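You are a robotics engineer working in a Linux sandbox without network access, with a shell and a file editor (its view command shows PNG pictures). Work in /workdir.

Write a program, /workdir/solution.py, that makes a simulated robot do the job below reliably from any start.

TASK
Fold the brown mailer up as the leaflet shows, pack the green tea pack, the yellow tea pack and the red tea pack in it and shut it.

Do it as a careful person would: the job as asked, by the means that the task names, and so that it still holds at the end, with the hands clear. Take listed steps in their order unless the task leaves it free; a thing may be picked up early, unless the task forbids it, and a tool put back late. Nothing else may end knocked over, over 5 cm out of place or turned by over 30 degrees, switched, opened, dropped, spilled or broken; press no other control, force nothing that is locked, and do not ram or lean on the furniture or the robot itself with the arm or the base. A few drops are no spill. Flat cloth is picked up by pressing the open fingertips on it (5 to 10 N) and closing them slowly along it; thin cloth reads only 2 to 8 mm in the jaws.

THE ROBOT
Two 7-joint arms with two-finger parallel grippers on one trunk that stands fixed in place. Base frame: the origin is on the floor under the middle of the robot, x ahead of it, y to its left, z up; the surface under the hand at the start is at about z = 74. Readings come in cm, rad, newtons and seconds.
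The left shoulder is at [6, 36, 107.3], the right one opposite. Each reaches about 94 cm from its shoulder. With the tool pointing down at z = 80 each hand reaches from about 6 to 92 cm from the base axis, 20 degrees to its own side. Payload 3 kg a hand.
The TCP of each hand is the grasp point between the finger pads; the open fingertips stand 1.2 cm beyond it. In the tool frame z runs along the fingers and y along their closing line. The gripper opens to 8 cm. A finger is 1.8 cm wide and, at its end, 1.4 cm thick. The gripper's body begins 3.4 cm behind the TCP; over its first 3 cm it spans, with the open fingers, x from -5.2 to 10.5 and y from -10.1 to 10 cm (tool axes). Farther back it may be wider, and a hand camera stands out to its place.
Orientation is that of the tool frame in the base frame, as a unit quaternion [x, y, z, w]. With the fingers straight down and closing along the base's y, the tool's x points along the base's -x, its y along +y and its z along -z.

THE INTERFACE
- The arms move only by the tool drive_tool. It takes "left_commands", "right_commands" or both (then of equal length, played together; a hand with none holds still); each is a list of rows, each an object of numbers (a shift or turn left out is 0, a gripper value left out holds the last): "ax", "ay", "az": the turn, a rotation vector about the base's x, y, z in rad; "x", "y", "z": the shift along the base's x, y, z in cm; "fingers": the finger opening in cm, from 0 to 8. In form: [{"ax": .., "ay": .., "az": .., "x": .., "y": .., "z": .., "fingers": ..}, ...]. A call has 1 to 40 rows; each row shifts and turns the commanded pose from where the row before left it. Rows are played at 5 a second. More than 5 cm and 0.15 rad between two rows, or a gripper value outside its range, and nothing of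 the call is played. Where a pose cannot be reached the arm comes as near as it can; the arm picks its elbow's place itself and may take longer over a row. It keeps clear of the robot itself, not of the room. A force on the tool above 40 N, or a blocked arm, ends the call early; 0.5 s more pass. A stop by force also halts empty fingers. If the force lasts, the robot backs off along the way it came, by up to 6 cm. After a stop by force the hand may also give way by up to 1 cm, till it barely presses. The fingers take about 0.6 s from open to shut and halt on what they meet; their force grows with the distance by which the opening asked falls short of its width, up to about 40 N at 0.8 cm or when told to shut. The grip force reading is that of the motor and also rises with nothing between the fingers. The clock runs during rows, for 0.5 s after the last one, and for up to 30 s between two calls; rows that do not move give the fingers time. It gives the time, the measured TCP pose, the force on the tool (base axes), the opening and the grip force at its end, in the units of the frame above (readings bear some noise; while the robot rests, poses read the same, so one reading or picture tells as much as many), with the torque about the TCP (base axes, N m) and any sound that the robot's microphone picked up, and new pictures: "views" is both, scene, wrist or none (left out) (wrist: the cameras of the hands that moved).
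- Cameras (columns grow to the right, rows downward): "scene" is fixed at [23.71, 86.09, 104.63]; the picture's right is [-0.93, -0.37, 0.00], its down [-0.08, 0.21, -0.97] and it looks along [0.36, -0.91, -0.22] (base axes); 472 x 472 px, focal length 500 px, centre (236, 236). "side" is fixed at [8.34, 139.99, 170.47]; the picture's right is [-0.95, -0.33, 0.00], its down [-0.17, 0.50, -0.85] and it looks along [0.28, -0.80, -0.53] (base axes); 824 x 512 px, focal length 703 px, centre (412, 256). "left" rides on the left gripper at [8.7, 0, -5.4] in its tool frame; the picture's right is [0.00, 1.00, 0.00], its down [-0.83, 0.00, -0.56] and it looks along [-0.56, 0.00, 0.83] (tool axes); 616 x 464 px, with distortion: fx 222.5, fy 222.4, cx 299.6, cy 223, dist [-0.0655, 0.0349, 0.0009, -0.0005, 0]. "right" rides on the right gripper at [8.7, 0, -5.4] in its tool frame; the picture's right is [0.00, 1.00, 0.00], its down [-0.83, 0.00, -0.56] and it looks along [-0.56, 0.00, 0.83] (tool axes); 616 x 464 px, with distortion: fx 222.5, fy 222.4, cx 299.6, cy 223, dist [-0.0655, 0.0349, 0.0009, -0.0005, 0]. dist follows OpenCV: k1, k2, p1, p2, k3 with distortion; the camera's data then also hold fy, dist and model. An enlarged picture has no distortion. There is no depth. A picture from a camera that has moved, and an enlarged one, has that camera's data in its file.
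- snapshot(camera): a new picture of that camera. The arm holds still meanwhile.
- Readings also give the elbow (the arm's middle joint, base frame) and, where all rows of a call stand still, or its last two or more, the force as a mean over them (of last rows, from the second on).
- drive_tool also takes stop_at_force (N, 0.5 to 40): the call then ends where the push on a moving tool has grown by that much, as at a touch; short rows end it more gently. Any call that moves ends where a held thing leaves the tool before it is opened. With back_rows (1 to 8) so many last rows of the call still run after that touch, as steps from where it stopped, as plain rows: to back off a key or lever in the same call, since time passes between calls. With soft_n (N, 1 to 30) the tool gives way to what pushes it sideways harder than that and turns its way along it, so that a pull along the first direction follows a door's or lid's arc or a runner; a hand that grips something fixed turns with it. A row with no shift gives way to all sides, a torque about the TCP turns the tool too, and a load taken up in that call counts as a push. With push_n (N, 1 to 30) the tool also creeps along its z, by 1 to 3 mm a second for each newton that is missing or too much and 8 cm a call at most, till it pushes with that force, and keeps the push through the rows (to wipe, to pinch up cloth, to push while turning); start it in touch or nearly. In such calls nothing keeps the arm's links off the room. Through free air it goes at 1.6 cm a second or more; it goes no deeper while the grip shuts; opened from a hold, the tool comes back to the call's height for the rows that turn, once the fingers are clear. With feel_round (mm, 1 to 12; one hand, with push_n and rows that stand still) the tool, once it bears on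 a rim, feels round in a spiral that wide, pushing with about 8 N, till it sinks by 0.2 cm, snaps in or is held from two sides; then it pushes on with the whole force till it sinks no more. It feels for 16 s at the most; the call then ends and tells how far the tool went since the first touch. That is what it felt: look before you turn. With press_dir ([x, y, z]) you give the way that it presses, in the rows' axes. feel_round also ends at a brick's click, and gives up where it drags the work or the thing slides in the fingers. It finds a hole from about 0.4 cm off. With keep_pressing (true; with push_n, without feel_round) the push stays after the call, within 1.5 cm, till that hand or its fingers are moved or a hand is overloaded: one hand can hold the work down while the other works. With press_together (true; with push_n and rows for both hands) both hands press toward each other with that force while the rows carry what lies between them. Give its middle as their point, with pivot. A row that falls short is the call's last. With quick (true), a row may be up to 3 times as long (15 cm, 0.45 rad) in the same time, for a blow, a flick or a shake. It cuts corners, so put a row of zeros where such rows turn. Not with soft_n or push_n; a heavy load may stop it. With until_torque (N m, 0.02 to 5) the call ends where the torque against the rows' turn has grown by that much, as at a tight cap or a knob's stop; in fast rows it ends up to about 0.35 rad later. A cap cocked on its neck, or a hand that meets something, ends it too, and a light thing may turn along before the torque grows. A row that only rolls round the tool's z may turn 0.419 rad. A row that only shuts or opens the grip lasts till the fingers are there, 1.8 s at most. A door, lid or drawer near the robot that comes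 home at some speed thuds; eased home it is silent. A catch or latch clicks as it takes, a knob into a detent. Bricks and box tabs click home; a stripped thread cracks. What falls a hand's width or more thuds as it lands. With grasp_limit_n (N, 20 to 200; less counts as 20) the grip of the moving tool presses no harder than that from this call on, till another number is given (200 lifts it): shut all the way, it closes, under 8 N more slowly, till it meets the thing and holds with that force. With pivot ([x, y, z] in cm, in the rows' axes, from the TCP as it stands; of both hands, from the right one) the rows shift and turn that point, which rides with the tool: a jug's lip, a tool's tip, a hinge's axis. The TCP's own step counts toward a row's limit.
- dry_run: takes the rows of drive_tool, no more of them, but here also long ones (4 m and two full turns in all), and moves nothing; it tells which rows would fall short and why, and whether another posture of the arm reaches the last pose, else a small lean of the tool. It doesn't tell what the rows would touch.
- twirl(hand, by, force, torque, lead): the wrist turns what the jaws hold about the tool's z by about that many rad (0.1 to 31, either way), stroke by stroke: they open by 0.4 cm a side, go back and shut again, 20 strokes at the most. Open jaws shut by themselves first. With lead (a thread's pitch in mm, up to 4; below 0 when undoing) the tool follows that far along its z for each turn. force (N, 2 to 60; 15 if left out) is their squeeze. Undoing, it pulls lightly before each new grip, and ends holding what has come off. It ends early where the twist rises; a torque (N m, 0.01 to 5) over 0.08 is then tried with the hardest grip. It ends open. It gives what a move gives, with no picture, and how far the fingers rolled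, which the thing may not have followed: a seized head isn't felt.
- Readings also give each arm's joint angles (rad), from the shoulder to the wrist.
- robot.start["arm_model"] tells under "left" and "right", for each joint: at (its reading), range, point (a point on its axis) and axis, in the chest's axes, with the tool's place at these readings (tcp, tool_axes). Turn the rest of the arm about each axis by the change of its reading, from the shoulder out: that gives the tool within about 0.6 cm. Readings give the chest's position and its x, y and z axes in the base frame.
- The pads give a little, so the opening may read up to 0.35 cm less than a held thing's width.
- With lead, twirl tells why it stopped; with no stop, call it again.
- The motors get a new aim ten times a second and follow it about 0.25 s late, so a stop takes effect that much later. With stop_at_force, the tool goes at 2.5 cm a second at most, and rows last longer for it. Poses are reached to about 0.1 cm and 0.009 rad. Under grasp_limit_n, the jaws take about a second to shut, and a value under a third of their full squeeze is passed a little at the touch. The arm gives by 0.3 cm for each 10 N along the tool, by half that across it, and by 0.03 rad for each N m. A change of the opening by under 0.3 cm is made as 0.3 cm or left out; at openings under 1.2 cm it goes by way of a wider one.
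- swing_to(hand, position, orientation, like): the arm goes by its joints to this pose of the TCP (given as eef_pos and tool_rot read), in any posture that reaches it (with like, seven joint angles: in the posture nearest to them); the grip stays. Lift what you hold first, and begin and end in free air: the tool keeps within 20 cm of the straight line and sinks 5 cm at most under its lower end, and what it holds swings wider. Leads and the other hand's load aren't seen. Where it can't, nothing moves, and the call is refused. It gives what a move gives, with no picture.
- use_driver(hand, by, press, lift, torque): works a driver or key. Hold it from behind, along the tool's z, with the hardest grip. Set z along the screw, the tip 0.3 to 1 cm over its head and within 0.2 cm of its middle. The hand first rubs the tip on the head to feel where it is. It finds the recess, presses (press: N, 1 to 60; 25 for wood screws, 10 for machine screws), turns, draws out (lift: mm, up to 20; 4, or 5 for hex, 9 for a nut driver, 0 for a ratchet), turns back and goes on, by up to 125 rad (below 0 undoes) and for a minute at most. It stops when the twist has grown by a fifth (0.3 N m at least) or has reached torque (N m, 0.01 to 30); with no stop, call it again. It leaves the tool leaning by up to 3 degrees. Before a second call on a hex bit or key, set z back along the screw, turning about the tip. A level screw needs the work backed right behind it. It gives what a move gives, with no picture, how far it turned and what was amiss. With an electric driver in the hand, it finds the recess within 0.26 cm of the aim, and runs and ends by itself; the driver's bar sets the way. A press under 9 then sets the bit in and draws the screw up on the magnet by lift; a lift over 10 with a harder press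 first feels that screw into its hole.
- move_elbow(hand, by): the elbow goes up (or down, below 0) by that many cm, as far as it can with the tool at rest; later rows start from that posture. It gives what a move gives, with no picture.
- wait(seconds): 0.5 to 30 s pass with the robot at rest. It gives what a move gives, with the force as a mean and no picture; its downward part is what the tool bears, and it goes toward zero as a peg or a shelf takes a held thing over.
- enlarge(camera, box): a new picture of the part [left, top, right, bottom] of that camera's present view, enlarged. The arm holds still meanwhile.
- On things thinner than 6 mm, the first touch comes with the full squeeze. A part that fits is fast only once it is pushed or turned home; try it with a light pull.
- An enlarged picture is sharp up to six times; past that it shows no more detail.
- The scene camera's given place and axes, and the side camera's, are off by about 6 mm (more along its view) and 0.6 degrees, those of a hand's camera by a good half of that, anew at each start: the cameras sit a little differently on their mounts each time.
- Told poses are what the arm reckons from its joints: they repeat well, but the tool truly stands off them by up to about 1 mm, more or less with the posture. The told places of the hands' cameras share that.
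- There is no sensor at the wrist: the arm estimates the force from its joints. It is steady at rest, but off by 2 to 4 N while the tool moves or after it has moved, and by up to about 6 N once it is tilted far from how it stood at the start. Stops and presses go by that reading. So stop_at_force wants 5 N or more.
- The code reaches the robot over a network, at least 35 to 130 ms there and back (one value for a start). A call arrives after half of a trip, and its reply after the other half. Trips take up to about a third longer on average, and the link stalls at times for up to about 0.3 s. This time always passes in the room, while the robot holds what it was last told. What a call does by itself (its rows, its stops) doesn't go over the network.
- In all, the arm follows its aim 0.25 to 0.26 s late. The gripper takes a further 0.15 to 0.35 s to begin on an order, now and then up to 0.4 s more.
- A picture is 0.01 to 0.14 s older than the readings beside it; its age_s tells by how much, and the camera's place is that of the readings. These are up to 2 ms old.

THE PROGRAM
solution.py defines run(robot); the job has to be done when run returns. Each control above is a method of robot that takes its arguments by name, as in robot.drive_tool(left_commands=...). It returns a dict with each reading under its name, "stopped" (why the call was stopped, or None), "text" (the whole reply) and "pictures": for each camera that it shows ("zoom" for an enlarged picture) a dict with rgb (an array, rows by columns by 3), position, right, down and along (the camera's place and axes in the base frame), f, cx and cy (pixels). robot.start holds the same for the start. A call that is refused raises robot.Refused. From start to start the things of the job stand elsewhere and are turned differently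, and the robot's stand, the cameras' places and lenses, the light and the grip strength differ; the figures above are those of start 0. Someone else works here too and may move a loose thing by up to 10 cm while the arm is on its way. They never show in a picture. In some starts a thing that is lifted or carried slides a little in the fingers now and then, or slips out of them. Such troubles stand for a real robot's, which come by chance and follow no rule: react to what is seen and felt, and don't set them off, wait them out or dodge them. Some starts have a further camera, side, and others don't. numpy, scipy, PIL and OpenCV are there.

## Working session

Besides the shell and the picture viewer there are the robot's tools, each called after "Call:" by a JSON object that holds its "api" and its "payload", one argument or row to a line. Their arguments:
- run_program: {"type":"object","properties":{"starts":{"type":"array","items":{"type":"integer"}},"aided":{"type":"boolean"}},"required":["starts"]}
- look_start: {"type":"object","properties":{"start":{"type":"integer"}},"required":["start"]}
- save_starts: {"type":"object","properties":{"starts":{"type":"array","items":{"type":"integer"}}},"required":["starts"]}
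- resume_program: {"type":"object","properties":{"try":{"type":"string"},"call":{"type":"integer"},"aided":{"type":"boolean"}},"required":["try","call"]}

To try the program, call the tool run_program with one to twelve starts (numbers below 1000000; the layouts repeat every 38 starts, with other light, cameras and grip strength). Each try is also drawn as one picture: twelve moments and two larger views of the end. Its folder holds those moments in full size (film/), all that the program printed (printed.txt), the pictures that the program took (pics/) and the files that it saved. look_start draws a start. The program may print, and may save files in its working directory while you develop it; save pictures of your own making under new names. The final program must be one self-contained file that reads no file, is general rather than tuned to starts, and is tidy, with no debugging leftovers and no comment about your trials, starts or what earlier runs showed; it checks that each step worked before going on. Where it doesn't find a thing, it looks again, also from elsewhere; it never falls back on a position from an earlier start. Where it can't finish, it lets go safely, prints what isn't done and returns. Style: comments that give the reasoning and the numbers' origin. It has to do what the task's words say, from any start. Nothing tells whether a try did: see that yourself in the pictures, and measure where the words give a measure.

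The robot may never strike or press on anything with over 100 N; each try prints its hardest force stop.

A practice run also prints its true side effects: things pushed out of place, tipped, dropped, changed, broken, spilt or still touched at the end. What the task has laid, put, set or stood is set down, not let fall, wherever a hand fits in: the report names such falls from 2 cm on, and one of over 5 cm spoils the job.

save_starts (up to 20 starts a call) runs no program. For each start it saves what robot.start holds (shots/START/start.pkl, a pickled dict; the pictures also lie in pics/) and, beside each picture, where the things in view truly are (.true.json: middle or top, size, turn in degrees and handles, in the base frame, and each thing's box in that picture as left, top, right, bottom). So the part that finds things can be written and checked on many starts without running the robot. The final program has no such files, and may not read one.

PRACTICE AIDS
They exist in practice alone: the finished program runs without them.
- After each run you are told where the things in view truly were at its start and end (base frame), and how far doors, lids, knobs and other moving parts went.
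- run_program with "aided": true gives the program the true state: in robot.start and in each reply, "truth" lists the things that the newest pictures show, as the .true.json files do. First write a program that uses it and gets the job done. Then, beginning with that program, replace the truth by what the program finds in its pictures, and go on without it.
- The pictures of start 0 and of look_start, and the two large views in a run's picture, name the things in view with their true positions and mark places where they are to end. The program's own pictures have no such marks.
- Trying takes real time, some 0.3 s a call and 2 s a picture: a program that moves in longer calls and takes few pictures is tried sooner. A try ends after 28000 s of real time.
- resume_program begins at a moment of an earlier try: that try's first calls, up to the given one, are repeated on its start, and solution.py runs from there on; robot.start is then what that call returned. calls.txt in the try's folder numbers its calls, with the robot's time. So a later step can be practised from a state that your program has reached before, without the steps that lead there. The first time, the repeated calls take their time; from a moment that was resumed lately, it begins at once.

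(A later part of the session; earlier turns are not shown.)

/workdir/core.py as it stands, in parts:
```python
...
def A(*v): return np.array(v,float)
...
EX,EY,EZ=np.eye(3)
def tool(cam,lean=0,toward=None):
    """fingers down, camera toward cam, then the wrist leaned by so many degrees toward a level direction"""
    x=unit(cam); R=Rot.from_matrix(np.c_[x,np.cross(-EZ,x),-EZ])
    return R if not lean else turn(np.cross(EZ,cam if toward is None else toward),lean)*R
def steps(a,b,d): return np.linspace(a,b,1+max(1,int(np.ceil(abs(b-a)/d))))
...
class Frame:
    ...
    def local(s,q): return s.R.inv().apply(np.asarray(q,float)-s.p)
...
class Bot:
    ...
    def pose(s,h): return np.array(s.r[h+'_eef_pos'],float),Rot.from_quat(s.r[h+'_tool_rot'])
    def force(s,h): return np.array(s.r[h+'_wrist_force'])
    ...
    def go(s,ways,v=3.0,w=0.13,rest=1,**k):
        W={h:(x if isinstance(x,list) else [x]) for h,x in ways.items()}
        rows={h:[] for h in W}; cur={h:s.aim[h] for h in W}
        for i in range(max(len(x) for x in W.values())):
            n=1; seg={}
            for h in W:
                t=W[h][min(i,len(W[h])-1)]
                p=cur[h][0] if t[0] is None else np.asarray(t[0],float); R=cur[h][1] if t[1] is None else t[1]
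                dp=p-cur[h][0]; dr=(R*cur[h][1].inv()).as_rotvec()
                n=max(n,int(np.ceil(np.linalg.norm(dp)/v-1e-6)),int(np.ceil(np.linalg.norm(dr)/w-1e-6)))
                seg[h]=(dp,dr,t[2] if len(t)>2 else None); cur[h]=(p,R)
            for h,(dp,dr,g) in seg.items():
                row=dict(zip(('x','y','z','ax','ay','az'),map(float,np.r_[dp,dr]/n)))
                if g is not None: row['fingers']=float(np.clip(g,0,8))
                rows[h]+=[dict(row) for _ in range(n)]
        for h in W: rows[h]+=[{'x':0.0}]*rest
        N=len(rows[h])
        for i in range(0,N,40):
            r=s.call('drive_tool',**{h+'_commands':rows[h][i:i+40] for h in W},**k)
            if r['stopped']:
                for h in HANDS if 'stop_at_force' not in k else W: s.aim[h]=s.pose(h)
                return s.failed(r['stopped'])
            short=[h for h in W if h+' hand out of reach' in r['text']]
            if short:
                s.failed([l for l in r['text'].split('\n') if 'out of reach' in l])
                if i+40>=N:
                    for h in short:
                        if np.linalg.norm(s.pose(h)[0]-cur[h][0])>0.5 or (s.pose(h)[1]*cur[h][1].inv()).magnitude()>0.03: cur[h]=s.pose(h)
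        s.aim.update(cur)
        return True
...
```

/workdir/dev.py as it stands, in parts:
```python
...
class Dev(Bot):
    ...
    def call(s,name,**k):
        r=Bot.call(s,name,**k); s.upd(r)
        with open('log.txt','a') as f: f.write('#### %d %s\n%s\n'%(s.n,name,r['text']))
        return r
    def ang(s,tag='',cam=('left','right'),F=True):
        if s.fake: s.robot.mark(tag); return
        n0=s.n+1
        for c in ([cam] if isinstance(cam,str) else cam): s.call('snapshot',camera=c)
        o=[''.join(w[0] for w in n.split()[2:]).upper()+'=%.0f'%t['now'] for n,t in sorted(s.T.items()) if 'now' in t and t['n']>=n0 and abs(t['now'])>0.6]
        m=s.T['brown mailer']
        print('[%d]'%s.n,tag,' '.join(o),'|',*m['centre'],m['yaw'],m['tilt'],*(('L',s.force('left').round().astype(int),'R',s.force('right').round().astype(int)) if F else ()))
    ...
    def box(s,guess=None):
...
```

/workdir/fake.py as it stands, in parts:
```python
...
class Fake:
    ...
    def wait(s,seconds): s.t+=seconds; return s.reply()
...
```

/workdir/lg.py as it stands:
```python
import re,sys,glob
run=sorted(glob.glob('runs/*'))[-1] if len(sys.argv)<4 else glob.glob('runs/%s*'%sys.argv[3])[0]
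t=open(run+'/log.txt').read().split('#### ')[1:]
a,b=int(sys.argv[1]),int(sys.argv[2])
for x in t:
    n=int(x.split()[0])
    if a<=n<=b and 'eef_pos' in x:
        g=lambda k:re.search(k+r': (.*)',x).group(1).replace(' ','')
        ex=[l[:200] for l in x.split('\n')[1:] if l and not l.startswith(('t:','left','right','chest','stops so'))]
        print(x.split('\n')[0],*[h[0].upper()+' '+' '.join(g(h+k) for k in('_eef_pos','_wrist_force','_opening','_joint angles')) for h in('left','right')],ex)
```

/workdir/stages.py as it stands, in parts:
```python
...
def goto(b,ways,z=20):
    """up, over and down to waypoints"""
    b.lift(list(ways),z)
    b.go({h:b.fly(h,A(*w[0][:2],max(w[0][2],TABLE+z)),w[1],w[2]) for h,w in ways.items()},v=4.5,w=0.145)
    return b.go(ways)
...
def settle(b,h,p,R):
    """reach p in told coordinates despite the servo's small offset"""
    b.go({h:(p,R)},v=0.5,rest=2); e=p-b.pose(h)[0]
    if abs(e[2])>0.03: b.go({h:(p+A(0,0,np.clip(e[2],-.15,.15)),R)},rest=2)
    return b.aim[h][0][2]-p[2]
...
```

Call:
{"api": "run_program", "payload": {
  "starts": [26],
  "aided": true
}}

```text
start 26: the program ran to its end; ended at 56 s after 48 calls; force stops 1, the hardest at 40 N; side effects: parcel is still touched; picture: runs/025_start26/film.png
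truly, at the start (base frame, cm): brown mailer middle [59.0, -10.0, 74.1], turned -91.0 degrees; green tea pack middle [79.3, 19.6, 75.5], turned -99.0 degrees; brown mailer inside top [59.4, -10.0, 74.3], turned -91.0 degrees; yellow tea pack middle [70.9, -37.1, 75.5], turned 90.0 degrees; red tea pack middle [87.6, -27.3, 75.5], turned 176.0 degrees; brown mailer left inner wall middle [59.3, 9.1, 74.1], turned to 0.0 degrees (shut 90.0, open 0.0); brown mailer left wall top middle [59.2, 5.9, 74.1], turned to 0.0 degrees (shut 90.0, open 0.0); brown mailer left front ear middle [50.5, 2.2, 74.1], turned to -0.0 degrees (shut 90.0, open 0.0); brown mailer left outer wall middle [59.2, 2.7, 74.1], turned to -0.0 degrees (shut 90.0, open 0.0); brown mailer left back ear middle [67.8, 2.0, 74.1], turned to 0.0 degrees (shut 90.0, open 0.0); brown mailer front wall middle [50.3, -9.9, 74.1], turned to -0.0 degrees (shut 90.0, open 0.0); brown mailer right front ear middle [50.2, -22.0, 74.1], turned to -0.0 degrees (shut 90.0, open 0.0); brown mailer right inner wall middle [58.8, -29.2, 74.1], turned to 0.0 degrees (shut 90.0, open 0.0); brown mailer right wall top middle [58.8, -26.0, 74.1], turned to 0.0 degrees (shut 90.0, open 0.0); brown mailer back wall middle [67.8, -10.1, 74.1], turned to -0.0 degrees (shut 90.0, open 0.0); brown mailer left lid wing middle [76.7, 0.6, 74.1], turned to 0.0 degrees (shut 90.0, open 0.0)
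truly, at the end (base frame, cm): brown mailer middle [59.6, -9.2, 74.1], turned -92.0 degrees; green tea pack middle [79.3, 19.6, 75.5], turned -99.0 degrees; brown mailer inside top [60.0, -9.2, 74.3], turned -92.0 degrees; yellow tea pack middle [70.9, -37.1, 75.5], turned 90.0 degrees; red tea pack middle [87.6, -27.3, 75.5], turned 176.0 degrees; brown mailer left outer wall middle [59.9, 3.6, 74.2], turned to 0.0 degrees (shut 90.0, open 0.0); brown mailer back wall middle [68.4, -9.4, 74.1], turned to 0.0 degrees (shut 90.0, open 0.0); brown mailer front wall middle [50.8, -8.9, 74.1], turned to 0.0 degrees (shut 90.0, open 0.0); brown mailer left back ear middle [68.6, 2.7, 74.2], turned to 0.0 degrees (shut 90.0, open 0.0); brown mailer left wall top middle [60.0, 6.8, 74.2], turned to -0.0 degrees (shut 90.0, open 0.0); brown mailer left front ear middle [51.2, 3.2, 74.2], turned to 0.2 degrees (shut 90.0, open 0.0); brown mailer right outer wall middle [59.2, -21.9, 74.2], turned to 0.6 degrees (shut 90.0, open 0.0); brown mailer right wall top middle [59.1, -25.2, 74.2], turned to 0.6 degrees (shut 90.0, open 0.0); brown mailer right inner wall middle [59.0, -28.3, 74.3], turned to 0.3 degrees (shut 90.0, open 0.0); brown mailer right front ear middle [50.5, -21.0, 74.4], turned to 4.5 degrees (shut 90.0, open 0.0); brown mailer left inner wall middle [60.1, 10.0, 74.2], turned to -0.0 degrees (shut 90.0, open 0.0)
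truly, parts that move: brown mailer left inner wall turns from 90 (shut) to 0 (open) degrees: 0 at the start, 0 to 0 on the way, -0 at the end; brown mailer left wall top turns from 90 (shut) to 0 (open) degrees: 0 at the start, 0 to 0 on the way, -0 at the end; brown mailer left front ear turns from 90 (shut) to 0 (open) degrees: -0 at the start, -0 to 0.2 on the way, 0.2 at the end; brown mailer left outer wall turns from 90 (shut) to 0 (open) degrees: -0 at the start, -0 to -0 on the way, 0 at the end; brown mailer left back ear turns from 90 (shut) to 0 (open) degrees: 0 at the start, 0 to 0 on the way, 0 at the end; brown mailer front wall turns from 90 (shut) to 0 (open) degrees: -0 at the start, -0.4 to -0 on the way, 0 at the end; brown mailer right front ear turns from 90 (shut) to 0 (open) degrees: -0 at the start, -0 to 9.7 on the way, 4.5 at the end; brown mailer right inner wall turns from 90 (shut) to 0 (open) degrees: 0 at the start, 0 to 0.3 on the way, 0.3 at the end
[6] hold  | 59.0 -10.1 74.2 -91.0 0 L [0 4 6] R [-1  1  0]
table 0.09 [-2.1  1.7  8.6]
hover 0.05 [-0.4  0.1  0.3]
[14] edge  | 59.1 -9.9 74.2 -91.0 0 L [2 6 6] R [-1 -6  1]
[16] lift 10 RFE=10 | 59.1 -9.8 74.2 -91.0 0 L [2 7 6] R [-1 -6  0]
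[18] lift 25 RFE=4 | 59.1 -9.8 74.2 -91.0 0 L [2 5 6] R [ 1 -1  0]
[20] lift 50 RFE=4 | 59.1 -9.8 74.2 -91.0 0 L [2 5 5] R [ 0 -2  1]
[22] lift 90 RFE=4 | 59.4 -9.2 74.2 -92.0 0 L [ 4 26  5] R [ -2 -24  -3]
  !! 25 stopped in row 2 (left hand): the force on the tool passed its limit at 40 N (the readings are from after the stop) (hand on the other arm); the commanded pose is now the
table 0.04 [-2.1  1.4  7.1]
hover 0.01 [-1.2 -0.3  1.2]
[37] edge RFE=4 | 59.5 -9.2 74.1 -92.0 0 L [1 3 6] R [-2 -6  0]
[39] lift 5 RFE=4 ROW=1 | 59.5 -9.2 74.1 -92.0 0 L [0 4 7] R [0 0 0]
[41] lift 15 RFE=4 | 59.6 -9.2 74.1 -92.0 0 L [1 3 6] R [ 0  0 -1]
[43] lift 30 RFE=4 | 59.6 -9.2 74.1 -92.0 0 L [1 3 6] R [ 0 -1 -1]
[45] lift 60 RFE=4 | 59.6 -9.2 74.1 -92.0 0 L [1 3 6] R [-1 -1  0]
[47] lift 90 RFE=4 | 59.6 -9.2 74.1 -92.0 0 L [1 3 6] R [ 0 -2 -1]
```

```bash
cd /workdir && cat > e.py <<'EOF'
def probe(b,h,F,hinge,out,L,R,off,g,names,plan):
    hinge=A(*hinge,0); out=A(*out,0)
    at=lambda r,z:F.at(hinge+out*r+EZ*z,R,off,g)
    def rep(tag):
        if b.fake: return b.ang(tag)
        b.call('snapshot',camera=h); m=b.T['brown mailer']
        print(' ',tag,'t=%.1f'%b.r['t'],[b.T.get('brown mailer '+n,{}).get('now') for n in names],m['centre'][:2],b.force(h))
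    goto(b,{h:at(L+0.8,1.0)},10)
    b.go({h:at(L+0.8,-0.12)},v=0.4,rest=2)
    z0=b.pose(h)[0][2]-at(L+0.8,0)[0][2]
    dz=z0+0.06; dz+=settle(b,h,*at(L+0.8,dz)[:2])
    for sq,up,v,waits in plan:
        b.go({h:at(L-sq,dz)},v=0.25,rest=1); rep('edge %.2f'%sq)
        b.go({h:[at(np.sqrt(L*L-z*z)-sq-0.08*min(z,3),dz+z) for z in steps(0,up,v)[1:]]},rest=1); rep('up %.1f'%up)
        for w in waits: b.wait(w); rep('wait')
        b.go({h:[at(L+0.8,dz+up),at(L+0.8,dz+0.2)]}); b.go({h:at(L+0.8,dz)}); rep('rest')
def pad(R,F,out,g):
    """offset of the outer finger's pad edge"""
    return (0,g/2*np.sign(R.apply(EY)@A(*out,0)),1.2)
def run(robot):
    b=Dev(robot); F=b.box()
    H=tool(-EX,20); low=(0.8,0,1.2)
    goto(b,{'left':F.at((-7,-4,1.5),H,low,8)},12)
    b.go({'left':F.at((-7,-4,0.05),H,low)},v=0.4,rest=2); b.ang('hold','left')
    R=tool(-EY,4,EX)
    print('ear'); probe(b,'right',F,(9.48,-8.3),(1,0),5.47,R,pad(R,F,(1,0),8),8,['right front ear'],[(0.2,0.6,0.3,(1,2,4)),(0.25,2.5,0.4,(2,2))])
    F=b.box(F)
    print('chain'); probe(b,'right',F,(9.83,0),(1,0),12.07,R,pad(R,F,(1,0),8),8,['right outer wall','right wall top','right inner wall'],[(0.25,1.0,0.5,(1,2)),(0.3,2.5,0.8,(2,)),(0.4,6,0.8,(2,))])
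EOF
./mk && python fake.py 59 -10 -91 | awk '{print}' | cut -c1-100 | sort -k9 -n | head -5
```

```text
chain
ear
edge 0.20      L 9.00 j0 R 0.35 j4 hand-hand 4.3 wrists 19 body-z 4.0 t=15
edge 0.25      L 9.00 j0 R 0.52 j4 hand-hand 5.3 wrists 21 body-z 4.0 t=44
edge 0.25      L 9.00 j0 R 0.58 j4 hand-hand 4.3 wrists 19 body-z 4.1 t=27
```

Call:
{"api": "run_program", "payload": {
  "starts": [26],
  "aided": true
}}

```text
start 26: the program ran to its end; ended at 75 s after 72 calls; force stops 0; side effects: parcel is still touched; parcel front is still touched; picture: runs/026_start26/film.png
truly, at the start (base frame, cm): brown mailer middle [59.0, -10.0, 74.1], turned -91.0 degrees; green tea pack middle [79.3, 19.6, 75.5], turned -99.0 degrees; brown mailer inside top [59.4, -10.0, 74.3], turned -91.0 degrees; yellow tea pack middle [70.9, -37.1, 75.5], turned 90.0 degrees; red tea pack middle [87.6, -27.3, 75.5], turned 176.0 degrees; brown mailer left inner wall middle [59.3, 9.1, 74.1], turned to 0.0 degrees (shut 90.0, open 0.0); brown mailer left wall top middle [59.2, 5.9, 74.1], turned to 0.0 degrees (shut 90.0, open 0.0); brown mailer left front ear middle [50.5, 2.2, 74.1], turned to -0.0 degrees (shut 90.0, open 0.0); brown mailer left outer wall middle [59.2, 2.7, 74.1], turned to -0.0 degrees (shut 90.0, open 0.0); brown mailer left back ear middle [67.8, 2.0, 74.1], turned to 0.0 degrees (shut 90.0, open 0.0); brown mailer front wall middle [50.3, -9.9, 74.1], turned to -0.0 degrees (shut 90.0, open 0.0); brown mailer right front ear middle [50.2, -22.0, 74.1], turned to -0.0 degrees (shut 90.0, open 0.0); brown mailer right inner wall middle [58.8, -29.2, 74.1], turned to 0.0 degrees (shut 90.0, open 0.0); brown mailer right wall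 top middle [58.8, -26.0, 74.1], turned to 0.0 degrees (shut 90.0, open 0.0); brown mailer back wall middle [67.8, -10.1, 74.1], turned to -0.0 degrees (shut 90.0, open 0.0); brown mailer left lid wing middle [76.7, 0.6, 74.1], turned to 0.0 degrees (shut 90.0, open 0.0)
truly, at the end (base frame, cm): brown mailer middle [59.1, -9.7, 74.1], turned -91.0 degrees; green tea pack middle [79.3, 19.6, 75.5], turned -99.0 degrees; brown mailer inside top [59.5, -9.8, 74.3], turned -91.0 degrees; yellow tea pack middle [70.9, -37.1, 75.5], turned 90.0 degrees; red tea pack middle [87.6, -27.3, 75.5], turned 176.0 degrees; brown mailer right inner wall middle [58.9, -28.9, 74.2], turned to -0.5 degrees (shut 90.0, open 0.0); brown mailer right wall top middle [58.9, -25.7, 74.2], turned to -0.5 degrees (shut 90.0, open 0.0); brown mailer right outer wall middle [59.0, -22.5, 74.2], turned to 0.5 degrees (shut 90.0, open 0.0); brown mailer left front ear middle [50.6, 2.5, 74.2], turned to 0.1 degrees (shut 90.0, open 0.0); brown mailer left outer wall middle [59.3, 3.0, 74.2], turned to 0.0 degrees (shut 90.0, open 0.0); brown mailer front wall middle [50.4, -9.6, 74.1], turned to -0.0 degrees (shut 90.0, open 0.0); brown mailer left wall top middle [59.4, 6.2, 74.2], turned to -0.0 degrees (shut 90.0, open 0.0); brown mailer right front ear middle [50.3, -21.7, 74.7], turned to 11.6 degrees (shut 90.0, open 0.0); brown mailer right back ear middle [67.6, -22.0, 74.2], turned to 0.0 degrees (shut 90.0, open 0.0); brown mailer left inner wall middle [59.4, 9.4, 74.2], turned to -0.0 degrees (shut 90.0, open 0.0); brown mailer left back ear middle [68.0, 2.2, 74.2], turned to 0.0 degrees (shut 90.0, open 0.0)
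truly, parts that move: brown mailer left inner wall turns from 90 (shut) to 0 (open) degrees: 0 at the start, 0 to 0 on the way, -0 at the end; brown mailer left wall top turns from 90 (shut) to 0 (open) degrees: 0 at the start, 0 to 0 on the way, -0 at the end; brown mailer left front ear turns from 90 (shut) to 0 (open) degrees: -0 at the start, -0 to 0.1 on the way, 0.1 at the end; brown mailer left outer wall turns from 90 (shut) to 0 (open) degrees: -0 at the start, -0 to -0 on the way, 0 at the end; brown mailer left back ear turns from 90 (shut) to 0 (open) degrees: 0 at the start, 0 to 0 on the way, 0 at the end; brown mailer front wall turns from 90 (shut) to 0 (open) degrees: -0 at the start, -0.1 to -0 on the way, -0 at the end; brown mailer right front ear turns from 90 (shut) to 0 (open) degrees: -0 at the start, -0 to 28.9 on the way, 11.6 at the end; brown mailer right inner wall turns from 90 (shut) to 0 (open) degrees: 0 at the start, -0.5 to 8.1 on the way, -0.5 at the end
[6] hold  | 59.0 -10.0 74.1 -91.0 0 L [0 4 8] R [0 0 0]
ear
  edge 0.20 t=17.2 [-0.0] [59.1, -10.0] [-1.1 -6.7  2.1]
  up 0.6 t=18.4 [5.8] [59.1, -9.9] [-0.9 -5.8 -1. ]
  wait t=20.0 [5.8] [59.1, -9.9] [-0.7 -5.7 -1.1]
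  wait t=22.6 [5.8] [59.1, -9.9] [-0.7 -5.7 -1.2]
  wait t=27.2 [5.8] [59.1, -9.9] [-0.6 -5.7 -1.2]
  rest t=29.3 [0.6] [59.1, -9.9] [0.1 0.1 1.5]
  edge 0.25 t=31.1 [0.3] [59.1, -9.9] [-0.3 -7.5  0.3]
  up 2.5 t=33.3 [28.8] [59.1, -9.8] [-1.1 -6.8  2.2]
  wait t=35.9 [28.9] [59.1, -9.8] [-1.2 -6.9  2.2]
  wait t=38.5 [28.9] [59.1, -9.8] [-1.2 -6.7  2.2]
  rest t=40.6 [11.6] [59.1, -9.9] [-0.7  0.2  1.8]
chain
  edge 0.25 t=50.4 [0.0, 0.0, 0.0] [59.1, -9.8] [ 0.5 -6.6  0.2]
  up 1.0 t=51.6 [2.2, 2.7, 2.4] [59.1, -9.8] [ 0.6 -5.8 -0.6]
  wait t=53.2 [2.2, 2.7, 2.4] [59.1, -9.8] [ 0.6 -5.9 -0.7]
  wait t=55.8 [2.2, 2.7, 2.4] [59.1, -9.8] [ 0.6 -5.8 -0.7]
  rest t=57.9 [0.5, 1.1, 1.2] [59.1, -9.8] [-0.3  0.9  1.5]
  edge 0.30 t=59.7 [0.6, 1.1, 1.2] [59.1, -9.8] [-0.9 -6.2  0.7]
  up 2.5 t=61.3 [5.8, 8.6, 8.1] [59.1, -9.7] [-0.1 -4.9  0.1]
  wait t=63.9 [5.8, 8.6, 8.1] [59.1, -9.7] [ 0.2 -5.1  0. ]
  rest t=66.1 [0.0, 0.1, 0.3] [59.1, -9.8] [-1.8  0.   1.1]
  edge 0.40 t=67.9 [0.1, 0.2, 0.3] [59.1, -9.7] [-0.3 -7.7  0.8]
  up 6.0 t=70.3 [0.5, -0.5, -0.5] [59.1, -9.7] [-0.4  0.  -0.6]
  wait t=72.8 [0.5, -0.5, -0.5] [59.1, -9.7] [-0.5  0.  -0.6]
  rest t=75.4 [0.5, -0.5, -0.5] [59.1, -9.7] [-0.9  0.7  2. ]
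```

```bash
cd /workdir && cat > e.py <<'EOF'
def probe(b,h,F,hinge,out,L,R,off,g,names,plan,up):
    hinge=A(*hinge,0); out=A(*out,0)
    at=lambda r,z:F.at(hinge+out*r+EZ*z,R,off,g)
    goto(b,{h:at(L+0.8,1.0)},10)
    for back,touch,v,gain in plan:
        F=b.box(F)
        b.go({h:at(L+0.6,0.5)}); b.go({h:at(L+0.6,-0.12)},v=0.4,rest=2)
        z0=b.pose(h)[0][2]-at(L+0.6,0)[0][2]
        dz=z0+0.07; dz+=settle(b,h,*at(L+0.6,dz)[:2])
        b.failed=lambda w:False
        b.go({h:at(L-0.6,dz)},v=0.08,rest=0,stop_at_force=5)
        r=(F.local(b.aim[h][0]+b.aim[h][1].apply(off))-hinge)@out+back
        b.go({h:at(r,dz-touch)},rest=1); f0=b.force(h)@F.R.apply(out)
        b.go({h:[at(r-L+np.sqrt(L*L-z*z)-gain*min(z,3),dz-touch+z) for z in steps(0,up,v)[1:]]},rest=1); f1=b.force(h)@F.R.apply(out)
        b.call('snapshot',camera=h)
        print(' ',back,touch,v,gain,'r %.2f f %.1f %.1f'%(r-L,f0,f1),[b.T.get('brown mailer '+n,{}).get('now') for n in names])
        b.go({h:[at(L+0.8,up),at(L+0.8,up+2),at(L-1.5,up+2),at(L-1.5,0.8)]}); b.go({h:at(L-1.5,0.25)},v=.3,rest=3); b.go({h:at(L-1.5,1)})
def pad(R,F,out,g):
    return (0,g/2*np.sign(R.apply(EY)@A(*out,0)),1.2)
def run(robot):
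    b=Dev(robot); F=b.box()
    H=tool(-EX,20); low=(0.8,0,1.2)
    goto(b,{'left':F.at((-7,-4,1.5),H,low,8)},12)
    b.go({'left':F.at((-7,-4,0.05),H,low)},v=0.4,rest=2); b.ang('hold','left')
    R=tool(-EY,4,EX)
    plan=[(0,0,.4,.08),(0.08,0,.4,.04),(0,.12,.4,.08),(0,0,.15,.08)]*3
    print('ear'); probe(b,'right',F,(9.48,-8.3),(1,0),5.47,R,pad(R,F,(1,0),8),8,['right front ear'],plan,2.5)
    print('chain'); probe(b,'right',F,(9.83,0),(1,0),12.07,R,pad(R,F,(1,0),8),8,['right outer wall','right wall top','right inner wall'],plan,4)
EOF
./mk
```

```text
(no output)
```

Call:
{"api": "run_program", "payload": {
  "starts": [26],
  "aided": true
}}

```text
start 26: the program ran to its end; ended at 415 s after 299 calls; force stops 0; side effects: parcel is still touched; picture: runs/027_start26/film.png
truly, at the start (base frame, cm): brown mailer middle [59.0, -10.0, 74.1], turned -91.0 degrees; green tea pack middle [79.3, 19.6, 75.5], turned -99.0 degrees; brown mailer inside top [59.4, -10.0, 74.3], turned -91.0 degrees; yellow tea pack middle [70.9, -37.1, 75.5], turned 90.0 degrees; red tea pack middle [87.6, -27.3, 75.5], turned 176.0 degrees; brown mailer left inner wall middle [59.3, 9.1, 74.1], turned to 0.0 degrees (shut 90.0, open 0.0); brown mailer left wall top middle [59.2, 5.9, 74.1], turned to 0.0 degrees (shut 90.0, open 0.0); brown mailer left front ear middle [50.5, 2.2, 74.1], turned to -0.0 degrees (shut 90.0, open 0.0); brown mailer left outer wall middle [59.2, 2.7, 74.1], turned to -0.0 degrees (shut 90.0, open 0.0); brown mailer left back ear middle [67.8, 2.0, 74.1], turned to 0.0 degrees (shut 90.0, open 0.0); brown mailer front wall middle [50.3, -9.9, 74.1], turned to -0.0 degrees (shut 90.0, open 0.0); brown mailer right front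 ear middle [50.2, -22.0, 74.1], turned to -0.0 degrees (shut 90.0, open 0.0); brown mailer right inner wall middle [58.8, -29.2, 74.1], turned to 0.0 degrees (shut 90.0, open 0.0); brown mailer right wall top middle [58.8, -26.0, 74.1], turned to 0.0 degrees (shut 90.0, open 0.0); brown mailer back wall middle [67.8, -10.1, 74.1], turned to -0.0 degrees (shut 90.0, open 0.0); brown mailer left lid wing middle [76.7, 0.6, 74.1], turned to 0.0 degrees (shut 90.0, open 0.0)
truly, at the end (base frame, cm): brown mailer middle [59.9, -6.6, 74.1], turned -101.0 degrees; green tea pack middle [79.3, 19.6, 75.5], turned -99.0 degrees; brown mailer inside top [60.3, -6.7, 74.3], turned -101.0 degrees; yellow tea pack middle [70.9, -37.1, 75.5], turned 90.0 degrees; red tea pack middle [87.6, -27.3, 75.5], turned 176.0 degrees; brown mailer right wall top middle [56.9, -22.3, 74.2], turned to -0.0 degrees (shut 90.0, open 0.0); brown mailer right outer wall middle [57.5, -19.1, 74.2], turned to 0.0 degrees (shut 90.0, open 0.0); brown mailer front wall middle [51.3, -4.9, 74.2], turned to 0.0 degrees (shut 90.0, open 0.0); brown mailer right inner wall middle [56.3, -25.4, 74.2], turned to -0.0 degrees (shut 90.0, open 0.0); brown mailer right back ear middle [66.2, -20.1, 74.1], turned to 0.0 degrees (shut 90.0, open 0.0); brown mailer left front ear middle [53.7, 6.9, 74.2], turned to -0.0 degrees (shut 90.0, open 0.0); brown mailer right front ear middle [49.1, -16.8, 74.2], turned to 0.1 degrees (shut 90.0, open 0.0); brown mailer left outer wall middle [62.4, 5.9, 74.2], turned to 0.0 degrees (shut 90.0, open 0.0); brown mailer back wall middle [68.6, -8.3, 74.1], turned to -0.0 degrees (shut 90.0, open 0.0); brown mailer left wall top middle [63.0, 9.1, 74.2], turned to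 -0.0 degrees (shut 90.0, open 0.0); brown mailer left back ear middle [70.8, 3.6, 74.2], turned to 0.0 degrees (shut 90.0, open 0.0)
truly, parts that move: brown mailer left inner wall turns from 90 (shut) to 0 (open) degrees: 0 at the start, 0 to 0 on the way, -0 at the end; brown mailer left wall top turns from 90 (shut) to 0 (open) degrees: 0 at the start, 0 to 0 on the way, -0 at the end; brown mailer left front ear turns from 90 (shut) to 0 (open) degrees: -0 at the start, -0 to -0 on the way, -0 at the end; brown mailer left outer wall turns from 90 (shut) to 0 (open) degrees: -0 at the start, -0 to -0 on the way, 0 at the end; brown mailer left back ear turns from 90 (shut) to 0 (open) degrees: 0 at the start, 0 to 0 on the way, 0 at the end; brown mailer front wall turns from 90 (shut) to 0 (open) degrees: -0 at the start, -0 to -0 on the way, 0 at the end; brown mailer right front ear turns from 90 (shut) to 0 (open) degrees: -0 at the start, -0 to 0.1 on the way, 0.1 at the end; brown mailer right inner wall turns from 90 (shut) to 0 (open) degrees: 0 at the start, 0 to 0 on the way, -0 at the end
[6] hold  | 59.1 -10.1 74.1 -91.0 0 L [1 2 6] R [0 0 0]
ear
  0 0 0.4 0.08 r -0.05 f -0.2 0.6 [0.0]
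  0.08 0 0.4 0.04 r -0.52 f 0.0 0.7 [0.0]
  0 0.12 0.4 0.08 r -0.60 f -0.3 0.9 [0.0]
  0 0 0.15 0.08 r -0.60 f 1.2 0.8 [0.0]
  0 0 0.4 0.08 r -0.60 f 1.5 1.2 [0.1]
  0.08 0 0.4 0.04 r -0.52 f 1.1 1.5 [-0.0]
  0 0.12 0.4 0.08 r -0.60 f 1.0 0.7 [0.1]
  0 0 0.15 0.08 r -0.60 f 0.9 0.2 [0.1]
  0 0 0.4 0.08 r -0.60 f 0.5 0.6 [0.1]
  0.08 0 0.4 0.04 r -0.52 f 0.9 0.9 [0.1]
  0 0.12 0.4 0.08 r -0.60 f 0.5 0.4 [0.1]
  0 0 0.15 0.08 r -0.60 f 0.5 0.4 [0.1]
chain
  0 0 0.4 0.08 r -0.60 f 1.5 1.5 [0.0, -0.0, -0.0]
  0.08 0 0.4 0.04 r -0.52 f 0.5 0.2 [0.0, -0.0, -0.0]
  0 0.12 0.4 0.08 r -0.60 f 0.6 0.4 [0.0, -0.0, -0.0]
  0 0 0.15 0.08 r -0.60 f 1.1 0.2 [0.0, -0.0, -0.0]
  0 0 0.4 0.08 r -0.60 f 2.1 1.3 [0.0, -0.0, -0.0]
  0.08 0 0.4 0.04 r -0.52 f 1.0 1.3 [0.0, -0.0, -0.0]
  0 0.12 0.4 0.08 r -0.60 f 0.4 0.3 [0.0, -0.0, -0.0]
  0 0 0.15 0.08 r -0.60 f 1.4 1.6 [0.0, -0.0, -0.0]
  0 0 0.4 0.08 r -0.60 f 1.1 -0.2 [0.0, -0.0, -0.0]
  0.08 0 0.4 0.04 r -0.52 f 1.1 1.5 [0.0, -0.0, -0.0]
  0 0.12 0.4 0.08 r -0.60 f 1.2 1.0 [0.0, -0.0, -0.0]
  0 0 0.15 0.08 r -0.60 f 1.1 0.6 [0.0, -0.0, -0.0]
```

```bash
cd /workdir && python lg.py 14 19 | cut -c1-420 | sed -E 's/\[(-?[0-9.]+,){6}-?[0-9.]+\]//g'
```

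```text
14 drive_tool L [55.12,-3.19,75.76] [1.2,2.4,0.5] 8.01  R [50.67,-21.01,75.65] [-0.1,0.4,0.2] 8.01  ["stopped in row 11 (right hand): the force on the tool changed by as much as was asked; the commanded pose now lies on the row's line, as far along as the tool got"]
15 drive_tool L [55.13,-3.19,75.76] [1.0,2.5,0.5] 8.01  R [50.66,-21.02,75.65] [0.2,0.2,1.1] 8.01  []
16 drive_tool L [55.13,-3.19,75.76] [1.1,2.4,0.3] 8.01  R [50.68,-20.17,78.14] [0.2,-0.6,0.2] 8.01  []
18 drive_tool L [55.13,-3.22,75.76] [1.1,2.5,-0.9] 8.01  R [50.72,-19.54,76.3] [-1.0,0.3,1.7] 8.01  []
19 drive_tool L [55.12,-3.23,75.76] [1.2,2.4,-1.1] 8.01  R [50.67,-19.54,75.85] [-1.8,-1.1,5.7] 8.01  []
```

```bash
cd /workdir && sed -i "s/for h in HANDS if 'stop_at_force' not in k else W: s.aim/for h in HANDS: s.aim/" core.py && python - <<'EOF'
s=open('e.py').read()
s=s.replace("b.go({h:at(L-0.6,dz)},v=0.08,rest=0,stop_at_force=5)","keep=b.aim['left']; b.go({h:at(L-0.6,dz)},v=0.08,rest=0,stop_at_force=5); b.go({'left':keep},v=0.3)")
s=s.replace("@out+back","@out-back").replace("plan=[(0,0,.4,.08),(0.08,0,.4,.04),(0,.12,.4,.08),(0,0,.15,.08)]*3","plan=[(0.2,0,.4,.08),(0.08,0,.4,.05),(0.2,.12,.4,.08),(0.2,0,.15,.08)]*3")
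open('e.py','w').write(s)
EOF
./mk
```

```text
(no output)
```

Call:
{"api": "run_program", "payload": {
  "starts": [26],
  "aided": true
}}

```text
start 26: the program ran to its end; ended at 408 s after 316 calls; force stops 0; side effects: parcel is still touched; parcel front is still touched; picture: runs/028_start26/film.png
truly, at the start (base frame, cm): brown mailer middle [59.0, -10.0, 74.1], turned -91.0 degrees; green tea pack middle [79.3, 19.6, 75.5], turned -99.0 degrees; brown mailer inside top [59.4, -10.0, 74.3], turned -91.0 degrees; yellow tea pack middle [70.9, -37.1, 75.5], turned 90.0 degrees; red tea pack middle [87.6, -27.3, 75.5], turned 176.0 degrees; brown mailer left inner wall middle [59.3, 9.1, 74.1], turned to 0.0 degrees (shut 90.0, open 0.0); brown mailer left wall top middle [59.2, 5.9, 74.1], turned to 0.0 degrees (shut 90.0, open 0.0); brown mailer left front ear middle [50.5, 2.2, 74.1], turned to -0.0 degrees (shut 90.0, open 0.0); brown mailer left outer wall middle [59.2, 2.7, 74.1], turned to -0.0 degrees (shut 90.0, open 0.0); brown mailer left back ear middle [67.8, 2.0, 74.1], turned to 0.0 degrees (shut 90.0, open 0.0); brown mailer front wall middle [50.3, -9.9, 74.1], turned to -0.0 degrees (shut 90.0, open 0.0); brown mailer right front ear middle [50.2, -22.0, 74.1], turned to -0.0 degrees (shut 90.0, open 0.0); brown mailer right inner wall middle [58.8, -29.2, 74.1], turned to 0.0 degrees (shut 90.0, open 0.0); brown mailer right wall top middle [58.8, -26.0, 74.1], turned to 0.0 degrees (shut 90.0, open 0.0); brown mailer back wall middle [67.8, -10.1, 74.1], turned to -0.0 degrees (shut 90.0, open 0.0); brown mailer left lid wing middle [76.7, 0.6, 74.1], turned to 0.0 degrees (shut 90.0, open 0.0)
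truly, at the end (base frame, cm): brown mailer middle [59.5, -9.1, 74.1], turned -90.0 degrees; green tea pack middle [79.3, 19.6, 75.5], turned -99.0 degrees; brown mailer inside top [59.9, -9.1, 74.3], turned -90.0 degrees; yellow tea pack middle [70.9, -37.1, 75.5], turned 90.0 degrees; red tea pack middle [87.6, -27.3, 75.5], turned 176.0 degrees; brown mailer right wall top middle [59.6, -25.1, 74.2], turned to -0.0 degrees (shut 90.0, open 0.0); brown mailer right inner wall middle [59.6, -28.3, 74.2], turned to -0.0 degrees (shut 90.0, open 0.0); brown mailer right outer wall middle [59.6, -21.8, 74.2], turned to 0.0 degrees (shut 90.0, open 0.0); brown mailer front wall middle [50.7, -9.2, 74.1], turned to -0.0 degrees (shut 90.0, open 0.0); brown mailer left front ear middle [50.7, 2.9, 74.2], turned to 0.1 degrees (shut 90.0, open 0.0); brown mailer left outer wall middle [59.4, 3.7, 74.2], turned to 0.0 degrees (shut 90.0, open 0.0); brown mailer right front ear middle [50.9, -21.2, 74.5], turned to 8.0 degrees (shut 90.0, open 0.0); brown mailer right back ear middle [68.3, -21.1, 74.2], turned to 0.0 degrees (shut 90.0, open 0.0); brown mailer left wall top middle [59.3, 6.9, 74.2], turned to -0.0 degrees (shut 90.0, open 0.0); brown mailer left inner wall middle [59.3, 10.1, 74.2], turned to -0.0 degrees (shut 90.0, open 0.0); brown mailer left back ear middle [68.0, 3.1, 74.2], turned to 0.0 degrees (shut 90.0, open 0.0)
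truly, parts that move: brown mailer left inner wall turns from 90 (shut) to 0 (open) degrees: 0 at the start, 0 to 0 on the way, -0 at the end; brown mailer left wall top turns from 90 (shut) to 0 (open) degrees: 0 at the start, 0 to 0 on the way, -0 at the end; brown mailer left front ear turns from 90 (shut) to 0 (open) degrees: -0 at the start, -0 to 0.1 on the way, 0.1 at the end; brown mailer left outer wall turns from 90 (shut) to 0 (open) degrees: -0 at the start, -0 to -0 on the way, 0 at the end; brown mailer left back ear turns from 90 (shut) to 0 (open) degrees: 0 at the start, 0 to 0 on the way, 0 at the end; brown mailer front wall turns from 90 (shut) to 0 (open) degrees: -0 at the start, -0.1 to -0 on the way, -0 at the end; brown mailer right front ear turns from 90 (shut) to 0 (open) degrees: -0 at the start, -0 to 36 on the way, 8 at the end; brown mailer right inner wall turns from 90 (shut) to 0 (open) degrees: 0 at the start, -0.3 to 9.8 on the way, -0 at the end
[6] hold  | 59.0 -10.0 74.2 -91.0 0 L [1 4 6] R [-1  1  0]
ear
  0.2 0 0.4 0.08 r -0.26 f 5.3 7.4 [28.5]
  0.08 0 0.4 0.05 r -0.13 f 1.7 1.8 [31.8]
  0.2 0.12 0.4 0.08 r -0.14 f 4.4 1.8 [35.0]
  0.2 0 0.15 0.08 r -0.25 f 4.7 1.6 [35.3]
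  0.2 0 0.4 0.08 r 0.37 f 0.6 1.4 [8.0]
  0.08 0 0.4 0.05 r -0.06 f 3.4 2.7 [32.1]
  0.2 0.12 0.4 0.08 r 0.23 f 1.4 0.1 [7.6]
  0.2 0 0.15 0.08 r -0.03 f 0.9 1.3 [32.8]
  0.2 0 0.4 0.08 r -0.22 f 4.3 1.5 [36.0]
  0.08 0 0.4 0.05 r -0.12 f 1.8 1.0 [32.7]
  0.2 0.12 0.4 0.08 r -0.18 f 4.6 3.0 [34.7]
  0.2 0 0.15 0.08 r -0.22 f 4.1 3.6 [35.6]
chain
  0.2 0 0.4 0.08 r -0.17 f 4.7 0.9 [0.1, -0.1, -0.1]
  0.08 0 0.4 0.05 r -0.04 f 1.6 -0.5 [-0.0, -0.0, 0.0]
  0.2 0.12 0.4 0.08 r -0.19 f 5.1 4.7 [9.2, 10.5, 9.8]
  0.2 0 0.15 0.08 r -0.21 f 3.8 0.2 [0.0, 0.1, 0.2]
  0.2 0 0.4 0.08 r -0.19 f 4.9 1.8 [0.3, -0.3, -0.1]
  0.08 0 0.4 0.05 r -0.07 f 2.8 1.9 [-0.0, 0.4, 0.5]
  0.2 0.12 0.4 0.08 r -0.14 f 4.3 1.1 [0.4, -0.3, -0.1]
  0.2 0 0.15 0.08 r -0.07 f 1.8 1.0 [-0.0, 0.0, 0.1]
  0.2 0 0.4 0.08 r -0.23 f 4.1 0.3 [0.2, 0.1, 0.2]
  0.08 0 0.4 0.05 r -0.09 f 2.3 2.5 [0.0, 0.0, -0.0]
  0.2 0.12 0.4 0.08 r -0.22 f 4.4 0.7 [0.1, -0.2, -0.1]
  0.2 0 0.15 0.08 r -0.19 f 2.9 -0.2 [-0.0, 0.3, 0.4]
```

```bash
cd /workdir && cat > e.py <<'EOF'
def probe(b,h,F,hinge,out,L,names,plan,up):
    hinge=A(*hinge,0); out=A(*out,0); first=True
    for tag,R,off,g,hover,sq in plan:
        at=lambda r,z:F.at(hinge+out*r+EZ*z,R,off,g)
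        F=b.box(F)
        if first: goto(b,{h:at(L+0.8,1.0)},10); first=False
        b.go({h:at(L+0.6,1.5)},rest=3); b.go({h:at(L+0.35,0.3)}); b.go({h:at(L+0.35,-0.1)},v=0.3,rest=2)
        z0=b.pose(h)[0][2]-at(L+0.6,0)[0][2]
        dz=z0+hover; b.go({h:at(L+.35,dz+0.1)}); b.go({h:at(L+.35,dz)},rest=2); e=b.pose(h)[0][2]-at(L+0.6,z0)[0][2]
        b.go({h:at(L-sq,dz)},v=0.1,rest=1); f0=b.force(h); e1=b.pose(h)[0][2]-at(L+0.6,z0)[0][2]
        b.go({h:[at(np.sqrt(L*L-z*z)-sq-0.08*min(z,3),dz+z) for z in steps(0,up,0.4)[1:]]},rest=1); f1=b.force(h)@F.R.apply(out)
        b.call('snapshot',camera=h)
        print(' ',tag,hover,sq,'z0 %.2f h %.2f %.2f f %.1f fz %.1f f1 %.1f'%(z0,e,e1,f0@F.R.apply(out),f0[2],f1),[b.T.get('brown mailer '+n,{}).get('now') for n in names])
        b.go({h:[at(L+0.8,up),at(L+0.8,up+2),at(L-2.2,up+2),at(L-2.2,0.8)]}); b.go({h:at(L-2.2,0.2)},v=.3,rest=3); b.go({h:at(L-2.2,1.5)})
def pad(R,out,g):
    return (0,g/2*np.sign(R.apply(EY)@A(*out,0)),1.2)
def run(robot):
    b=Dev(robot); F=b.box()
    H=tool(-EX,20); low=(0.8,0,1.2)
    goto(b,{'left':F.at((-7,-1,1.5),H,low,8)},12)
    b.go({'left':F.at((-7,-1,0.05),H,low)},v=0.4,rest=2); b.ang('hold','left')
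    R=tool(-EY,2.4,EX); B=tool(-EY,2,-EX); S=tool(EX,2,-EX)
    plan=[('pad',R,pad(R,(1,0),8),8,0.02,0.25),('pad',R,pad(R,(1,0),8),8,-0.02,0.25)]*3+[('back',B,pad(B,(-1,0),2.7),0,0.02,0.25)]*4+[('side',S,(-0.9,0,1.2),0,0.02,0.25)]*4
    probe(b,'right',F,(9.83,0),(1,0),12.07,['right outer wall','right wall top','right inner wall'],plan,4)
EOF
./mk
```

```text
(no output)
```

Call:
{"api": "run_program", "payload": {
  "starts": [26],
  "aided": true
}}

```text
start 26: the program ran to its end; ended at 222 s after 177 calls; force stops 0; side effects: parcel is still touched; parcel front is still touched; picture: runs/029_start26/film.png
truly, at the start (base frame, cm): brown mailer middle [59.0, -10.0, 74.1], turned -91.0 degrees; green tea pack middle [79.3, 19.6, 75.5], turned -99.0 degrees; brown mailer inside top [59.4, -10.0, 74.3], turned -91.0 degrees; yellow tea pack middle [70.9, -37.1, 75.5], turned 90.0 degrees; red tea pack middle [87.6, -27.3, 75.5], turned 176.0 degrees; brown mailer left inner wall middle [59.3, 9.1, 74.1], turned to 0.0 degrees (shut 90.0, open 0.0); brown mailer left wall top middle [59.2, 5.9, 74.1], turned to 0.0 degrees (shut 90.0, open 0.0); brown mailer left front ear middle [50.5, 2.2, 74.1], turned to -0.0 degrees (shut 90.0, open 0.0); brown mailer left outer wall middle [59.2, 2.7, 74.1], turned to -0.0 degrees (shut 90.0, open 0.0); brown mailer left back ear middle [67.8, 2.0, 74.1], turned to 0.0 degrees (shut 90.0, open 0.0); brown mailer front wall middle [50.3, -9.9, 74.1], turned to -0.0 degrees (shut 90.0, open 0.0); brown mailer right front ear middle [50.2, -22.0, 74.1], turned to -0.0 degrees (shut 90.0, open 0.0); brown mailer right inner wall middle [58.8, -29.2, 74.1], turned to 0.0 degrees (shut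 90.0, open 0.0); brown mailer right wall top middle [58.8, -26.0, 74.1], turned to 0.0 degrees (shut 90.0, open 0.0); brown mailer back wall middle [67.8, -10.1, 74.1], turned to -0.0 degrees (shut 90.0, open 0.0); brown mailer left lid wing middle [76.7, 0.6, 74.1], turned to 0.0 degrees (shut 90.0, open 0.0)
truly, at the end (base frame, cm): brown mailer middle [59.2, -8.7, 74.1], turned -92.0 degrees; green tea pack middle [79.3, 19.6, 75.5], turned -99.0 degrees; brown mailer inside top [59.6, -8.7, 74.3], turned -92.0 degrees; yellow tea pack middle [70.9, -37.1, 75.5], turned 90.0 degrees; red tea pack middle [87.6, -27.3, 75.5], turned 176.0 degrees; brown mailer right inner wall middle [58.5, -27.8, 74.2], turned to 0.0 degrees (shut 90.0, open 0.0); brown mailer right wall top middle [58.6, -24.6, 74.1], turned to -0.0 degrees (shut 90.0, open 0.0); brown mailer left outer wall middle [59.8, 4.1, 74.2], turned to 0.0 degrees (shut 90.0, open 0.0); brown mailer right outer wall middle [58.7, -21.4, 74.2], turned to 0.0 degrees (shut 90.0, open 0.0); brown mailer front wall middle [50.5, -8.3, 74.2], turned to 0.0 degrees (shut 90.0, open 0.0); brown mailer left front ear middle [51.1, 3.8, 74.2], turned to 0.0 degrees (shut 90.0, open 0.0); brown mailer left wall top middle [59.9, 7.3, 74.2], turned to -0.0 degrees (shut 90.0, open 0.0); brown mailer back wall middle [68.1, -9.0, 74.1], turned to 0.0 degrees (shut 90.0, open 0.0); brown mailer right front ear middle [50.1, -20.4, 74.2], turned to 0.0 degrees (shut 90.0, open 0.0); brown mailer left back ear middle [68.4, 3.1, 74.2], turned to 0.0 degrees (shut 90.0, open 0.0); brown mailer right back ear middle [67.4, -21.1, 74.2], turned to 0.2 degrees (shut 90.0, open 0.0)
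truly, parts that move: brown mailer left inner wall turns from 90 (shut) to 0 (open) degrees: 0 at the start, 0 to 0 on the way, -0 at the end; brown mailer left wall top turns from 90 (shut) to 0 (open) degrees: 0 at the start, 0 to 0 on the way, -0 at the end; brown mailer left front ear turns from 90 (shut) to 0 (open) degrees: -0 at the start, -0 to -0 on the way, 0 at the end; brown mailer left outer wall turns from 90 (shut) to 0 (open) degrees: -0 at the start, -0 to 0.1 on the way, 0 at the end; brown mailer left back ear turns from 90 (shut) to 0 (open) degrees: 0 at the start, 0 to 0 on the way, 0 at the end; brown mailer front wall turns from 90 (shut) to 0 (open) degrees: -0 at the start, -0 to -0 on the way, 0 at the end; brown mailer right front ear turns from 90 (shut) to 0 (open) degrees: -0 at the start, -0 to -0 on the way, 0 at the end; brown mailer right inner wall turns from 90 (shut) to 0 (open) degrees: 0 at the start, -0.4 to 11.8 on the way, 0 at the end
[6] hold  | 59.0 -10.0 74.1 -91.0 0 L [0 4 7] R [0 0 0]
  pad 0.02 0.25 z0 0.09 h 0.06 0.09 f 5.5 fz 1.2 f1 4.3 [9.4, 11.3, 10.6]
  pad -0.02 0.25 z0 0.06 h 0.02 0.04 f 4.5 fz 0.8 f1 3.1 [9.5, 10.8, 10.1]
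  pad 0.02 0.25 z0 0.08 h 0.05 0.10 f 4.9 fz 0.8 f1 0.5 [0.4, -0.5, -0.3]
  pad -0.02 0.25 z0 0.04 h 0.04 0.05 f 6.7 fz 0.8 f1 5.1 [9.4, 10.5, 9.9]
  pad 0.02 0.25 z0 0.09 h 0.09 0.06 f 5.8 fz 0.8 f1 -0.1 [0.3, -0.0, 0.1]
  pad -0.02 0.25 z0 0.07 h 0.03 0.04 f 5.8 fz 1.2 f1 3.9 [8.9, 11.4, 10.8]
  back 0.02 0.25 z0 0.03 h 0.07 0.10 f 7.0 fz 1.2 f1 5.7 [8.5, 11.7, 11.1]
  back 0.02 0.25 z0 0.05 h 0.11 0.10 f 5.8 fz 0.7 f1 5.5 [7.8, 12.5, 11.8]
  back 0.02 0.25 z0 0.04 h 0.08 0.09 f 6.7 fz 1.1 f1 3.9 [9.7, 10.6, 9.9]
  back 0.02 0.25 z0 0.03 h 0.08 0.10 f 6.8 fz 1.5 f1 5.3 [8.5, 11.6, 11.1]
  side 0.02 0.25 z0 0.02 h 0.14 0.08 f 7.5 fz 0.3 f1 -0.8 [0.4, 1.1, 1.2]
  side 0.02 0.25 z0 0.03 h 0.07 0.09 f 7.1 fz 0.8 f1 -0.5 [0.4, 1.0, 1.1]
  side 0.02 0.25 z0 0.03 h 0.09 0.12 f 6.3 fz 0.2 f1 1.2 [0.1, 1.0, 1.1]
  side 0.02 0.25 z0 0.03 h 0.13 0.08 f 7.2 fz 1.0 f1 1.0 [0.5, 1.1, 1.2]
```

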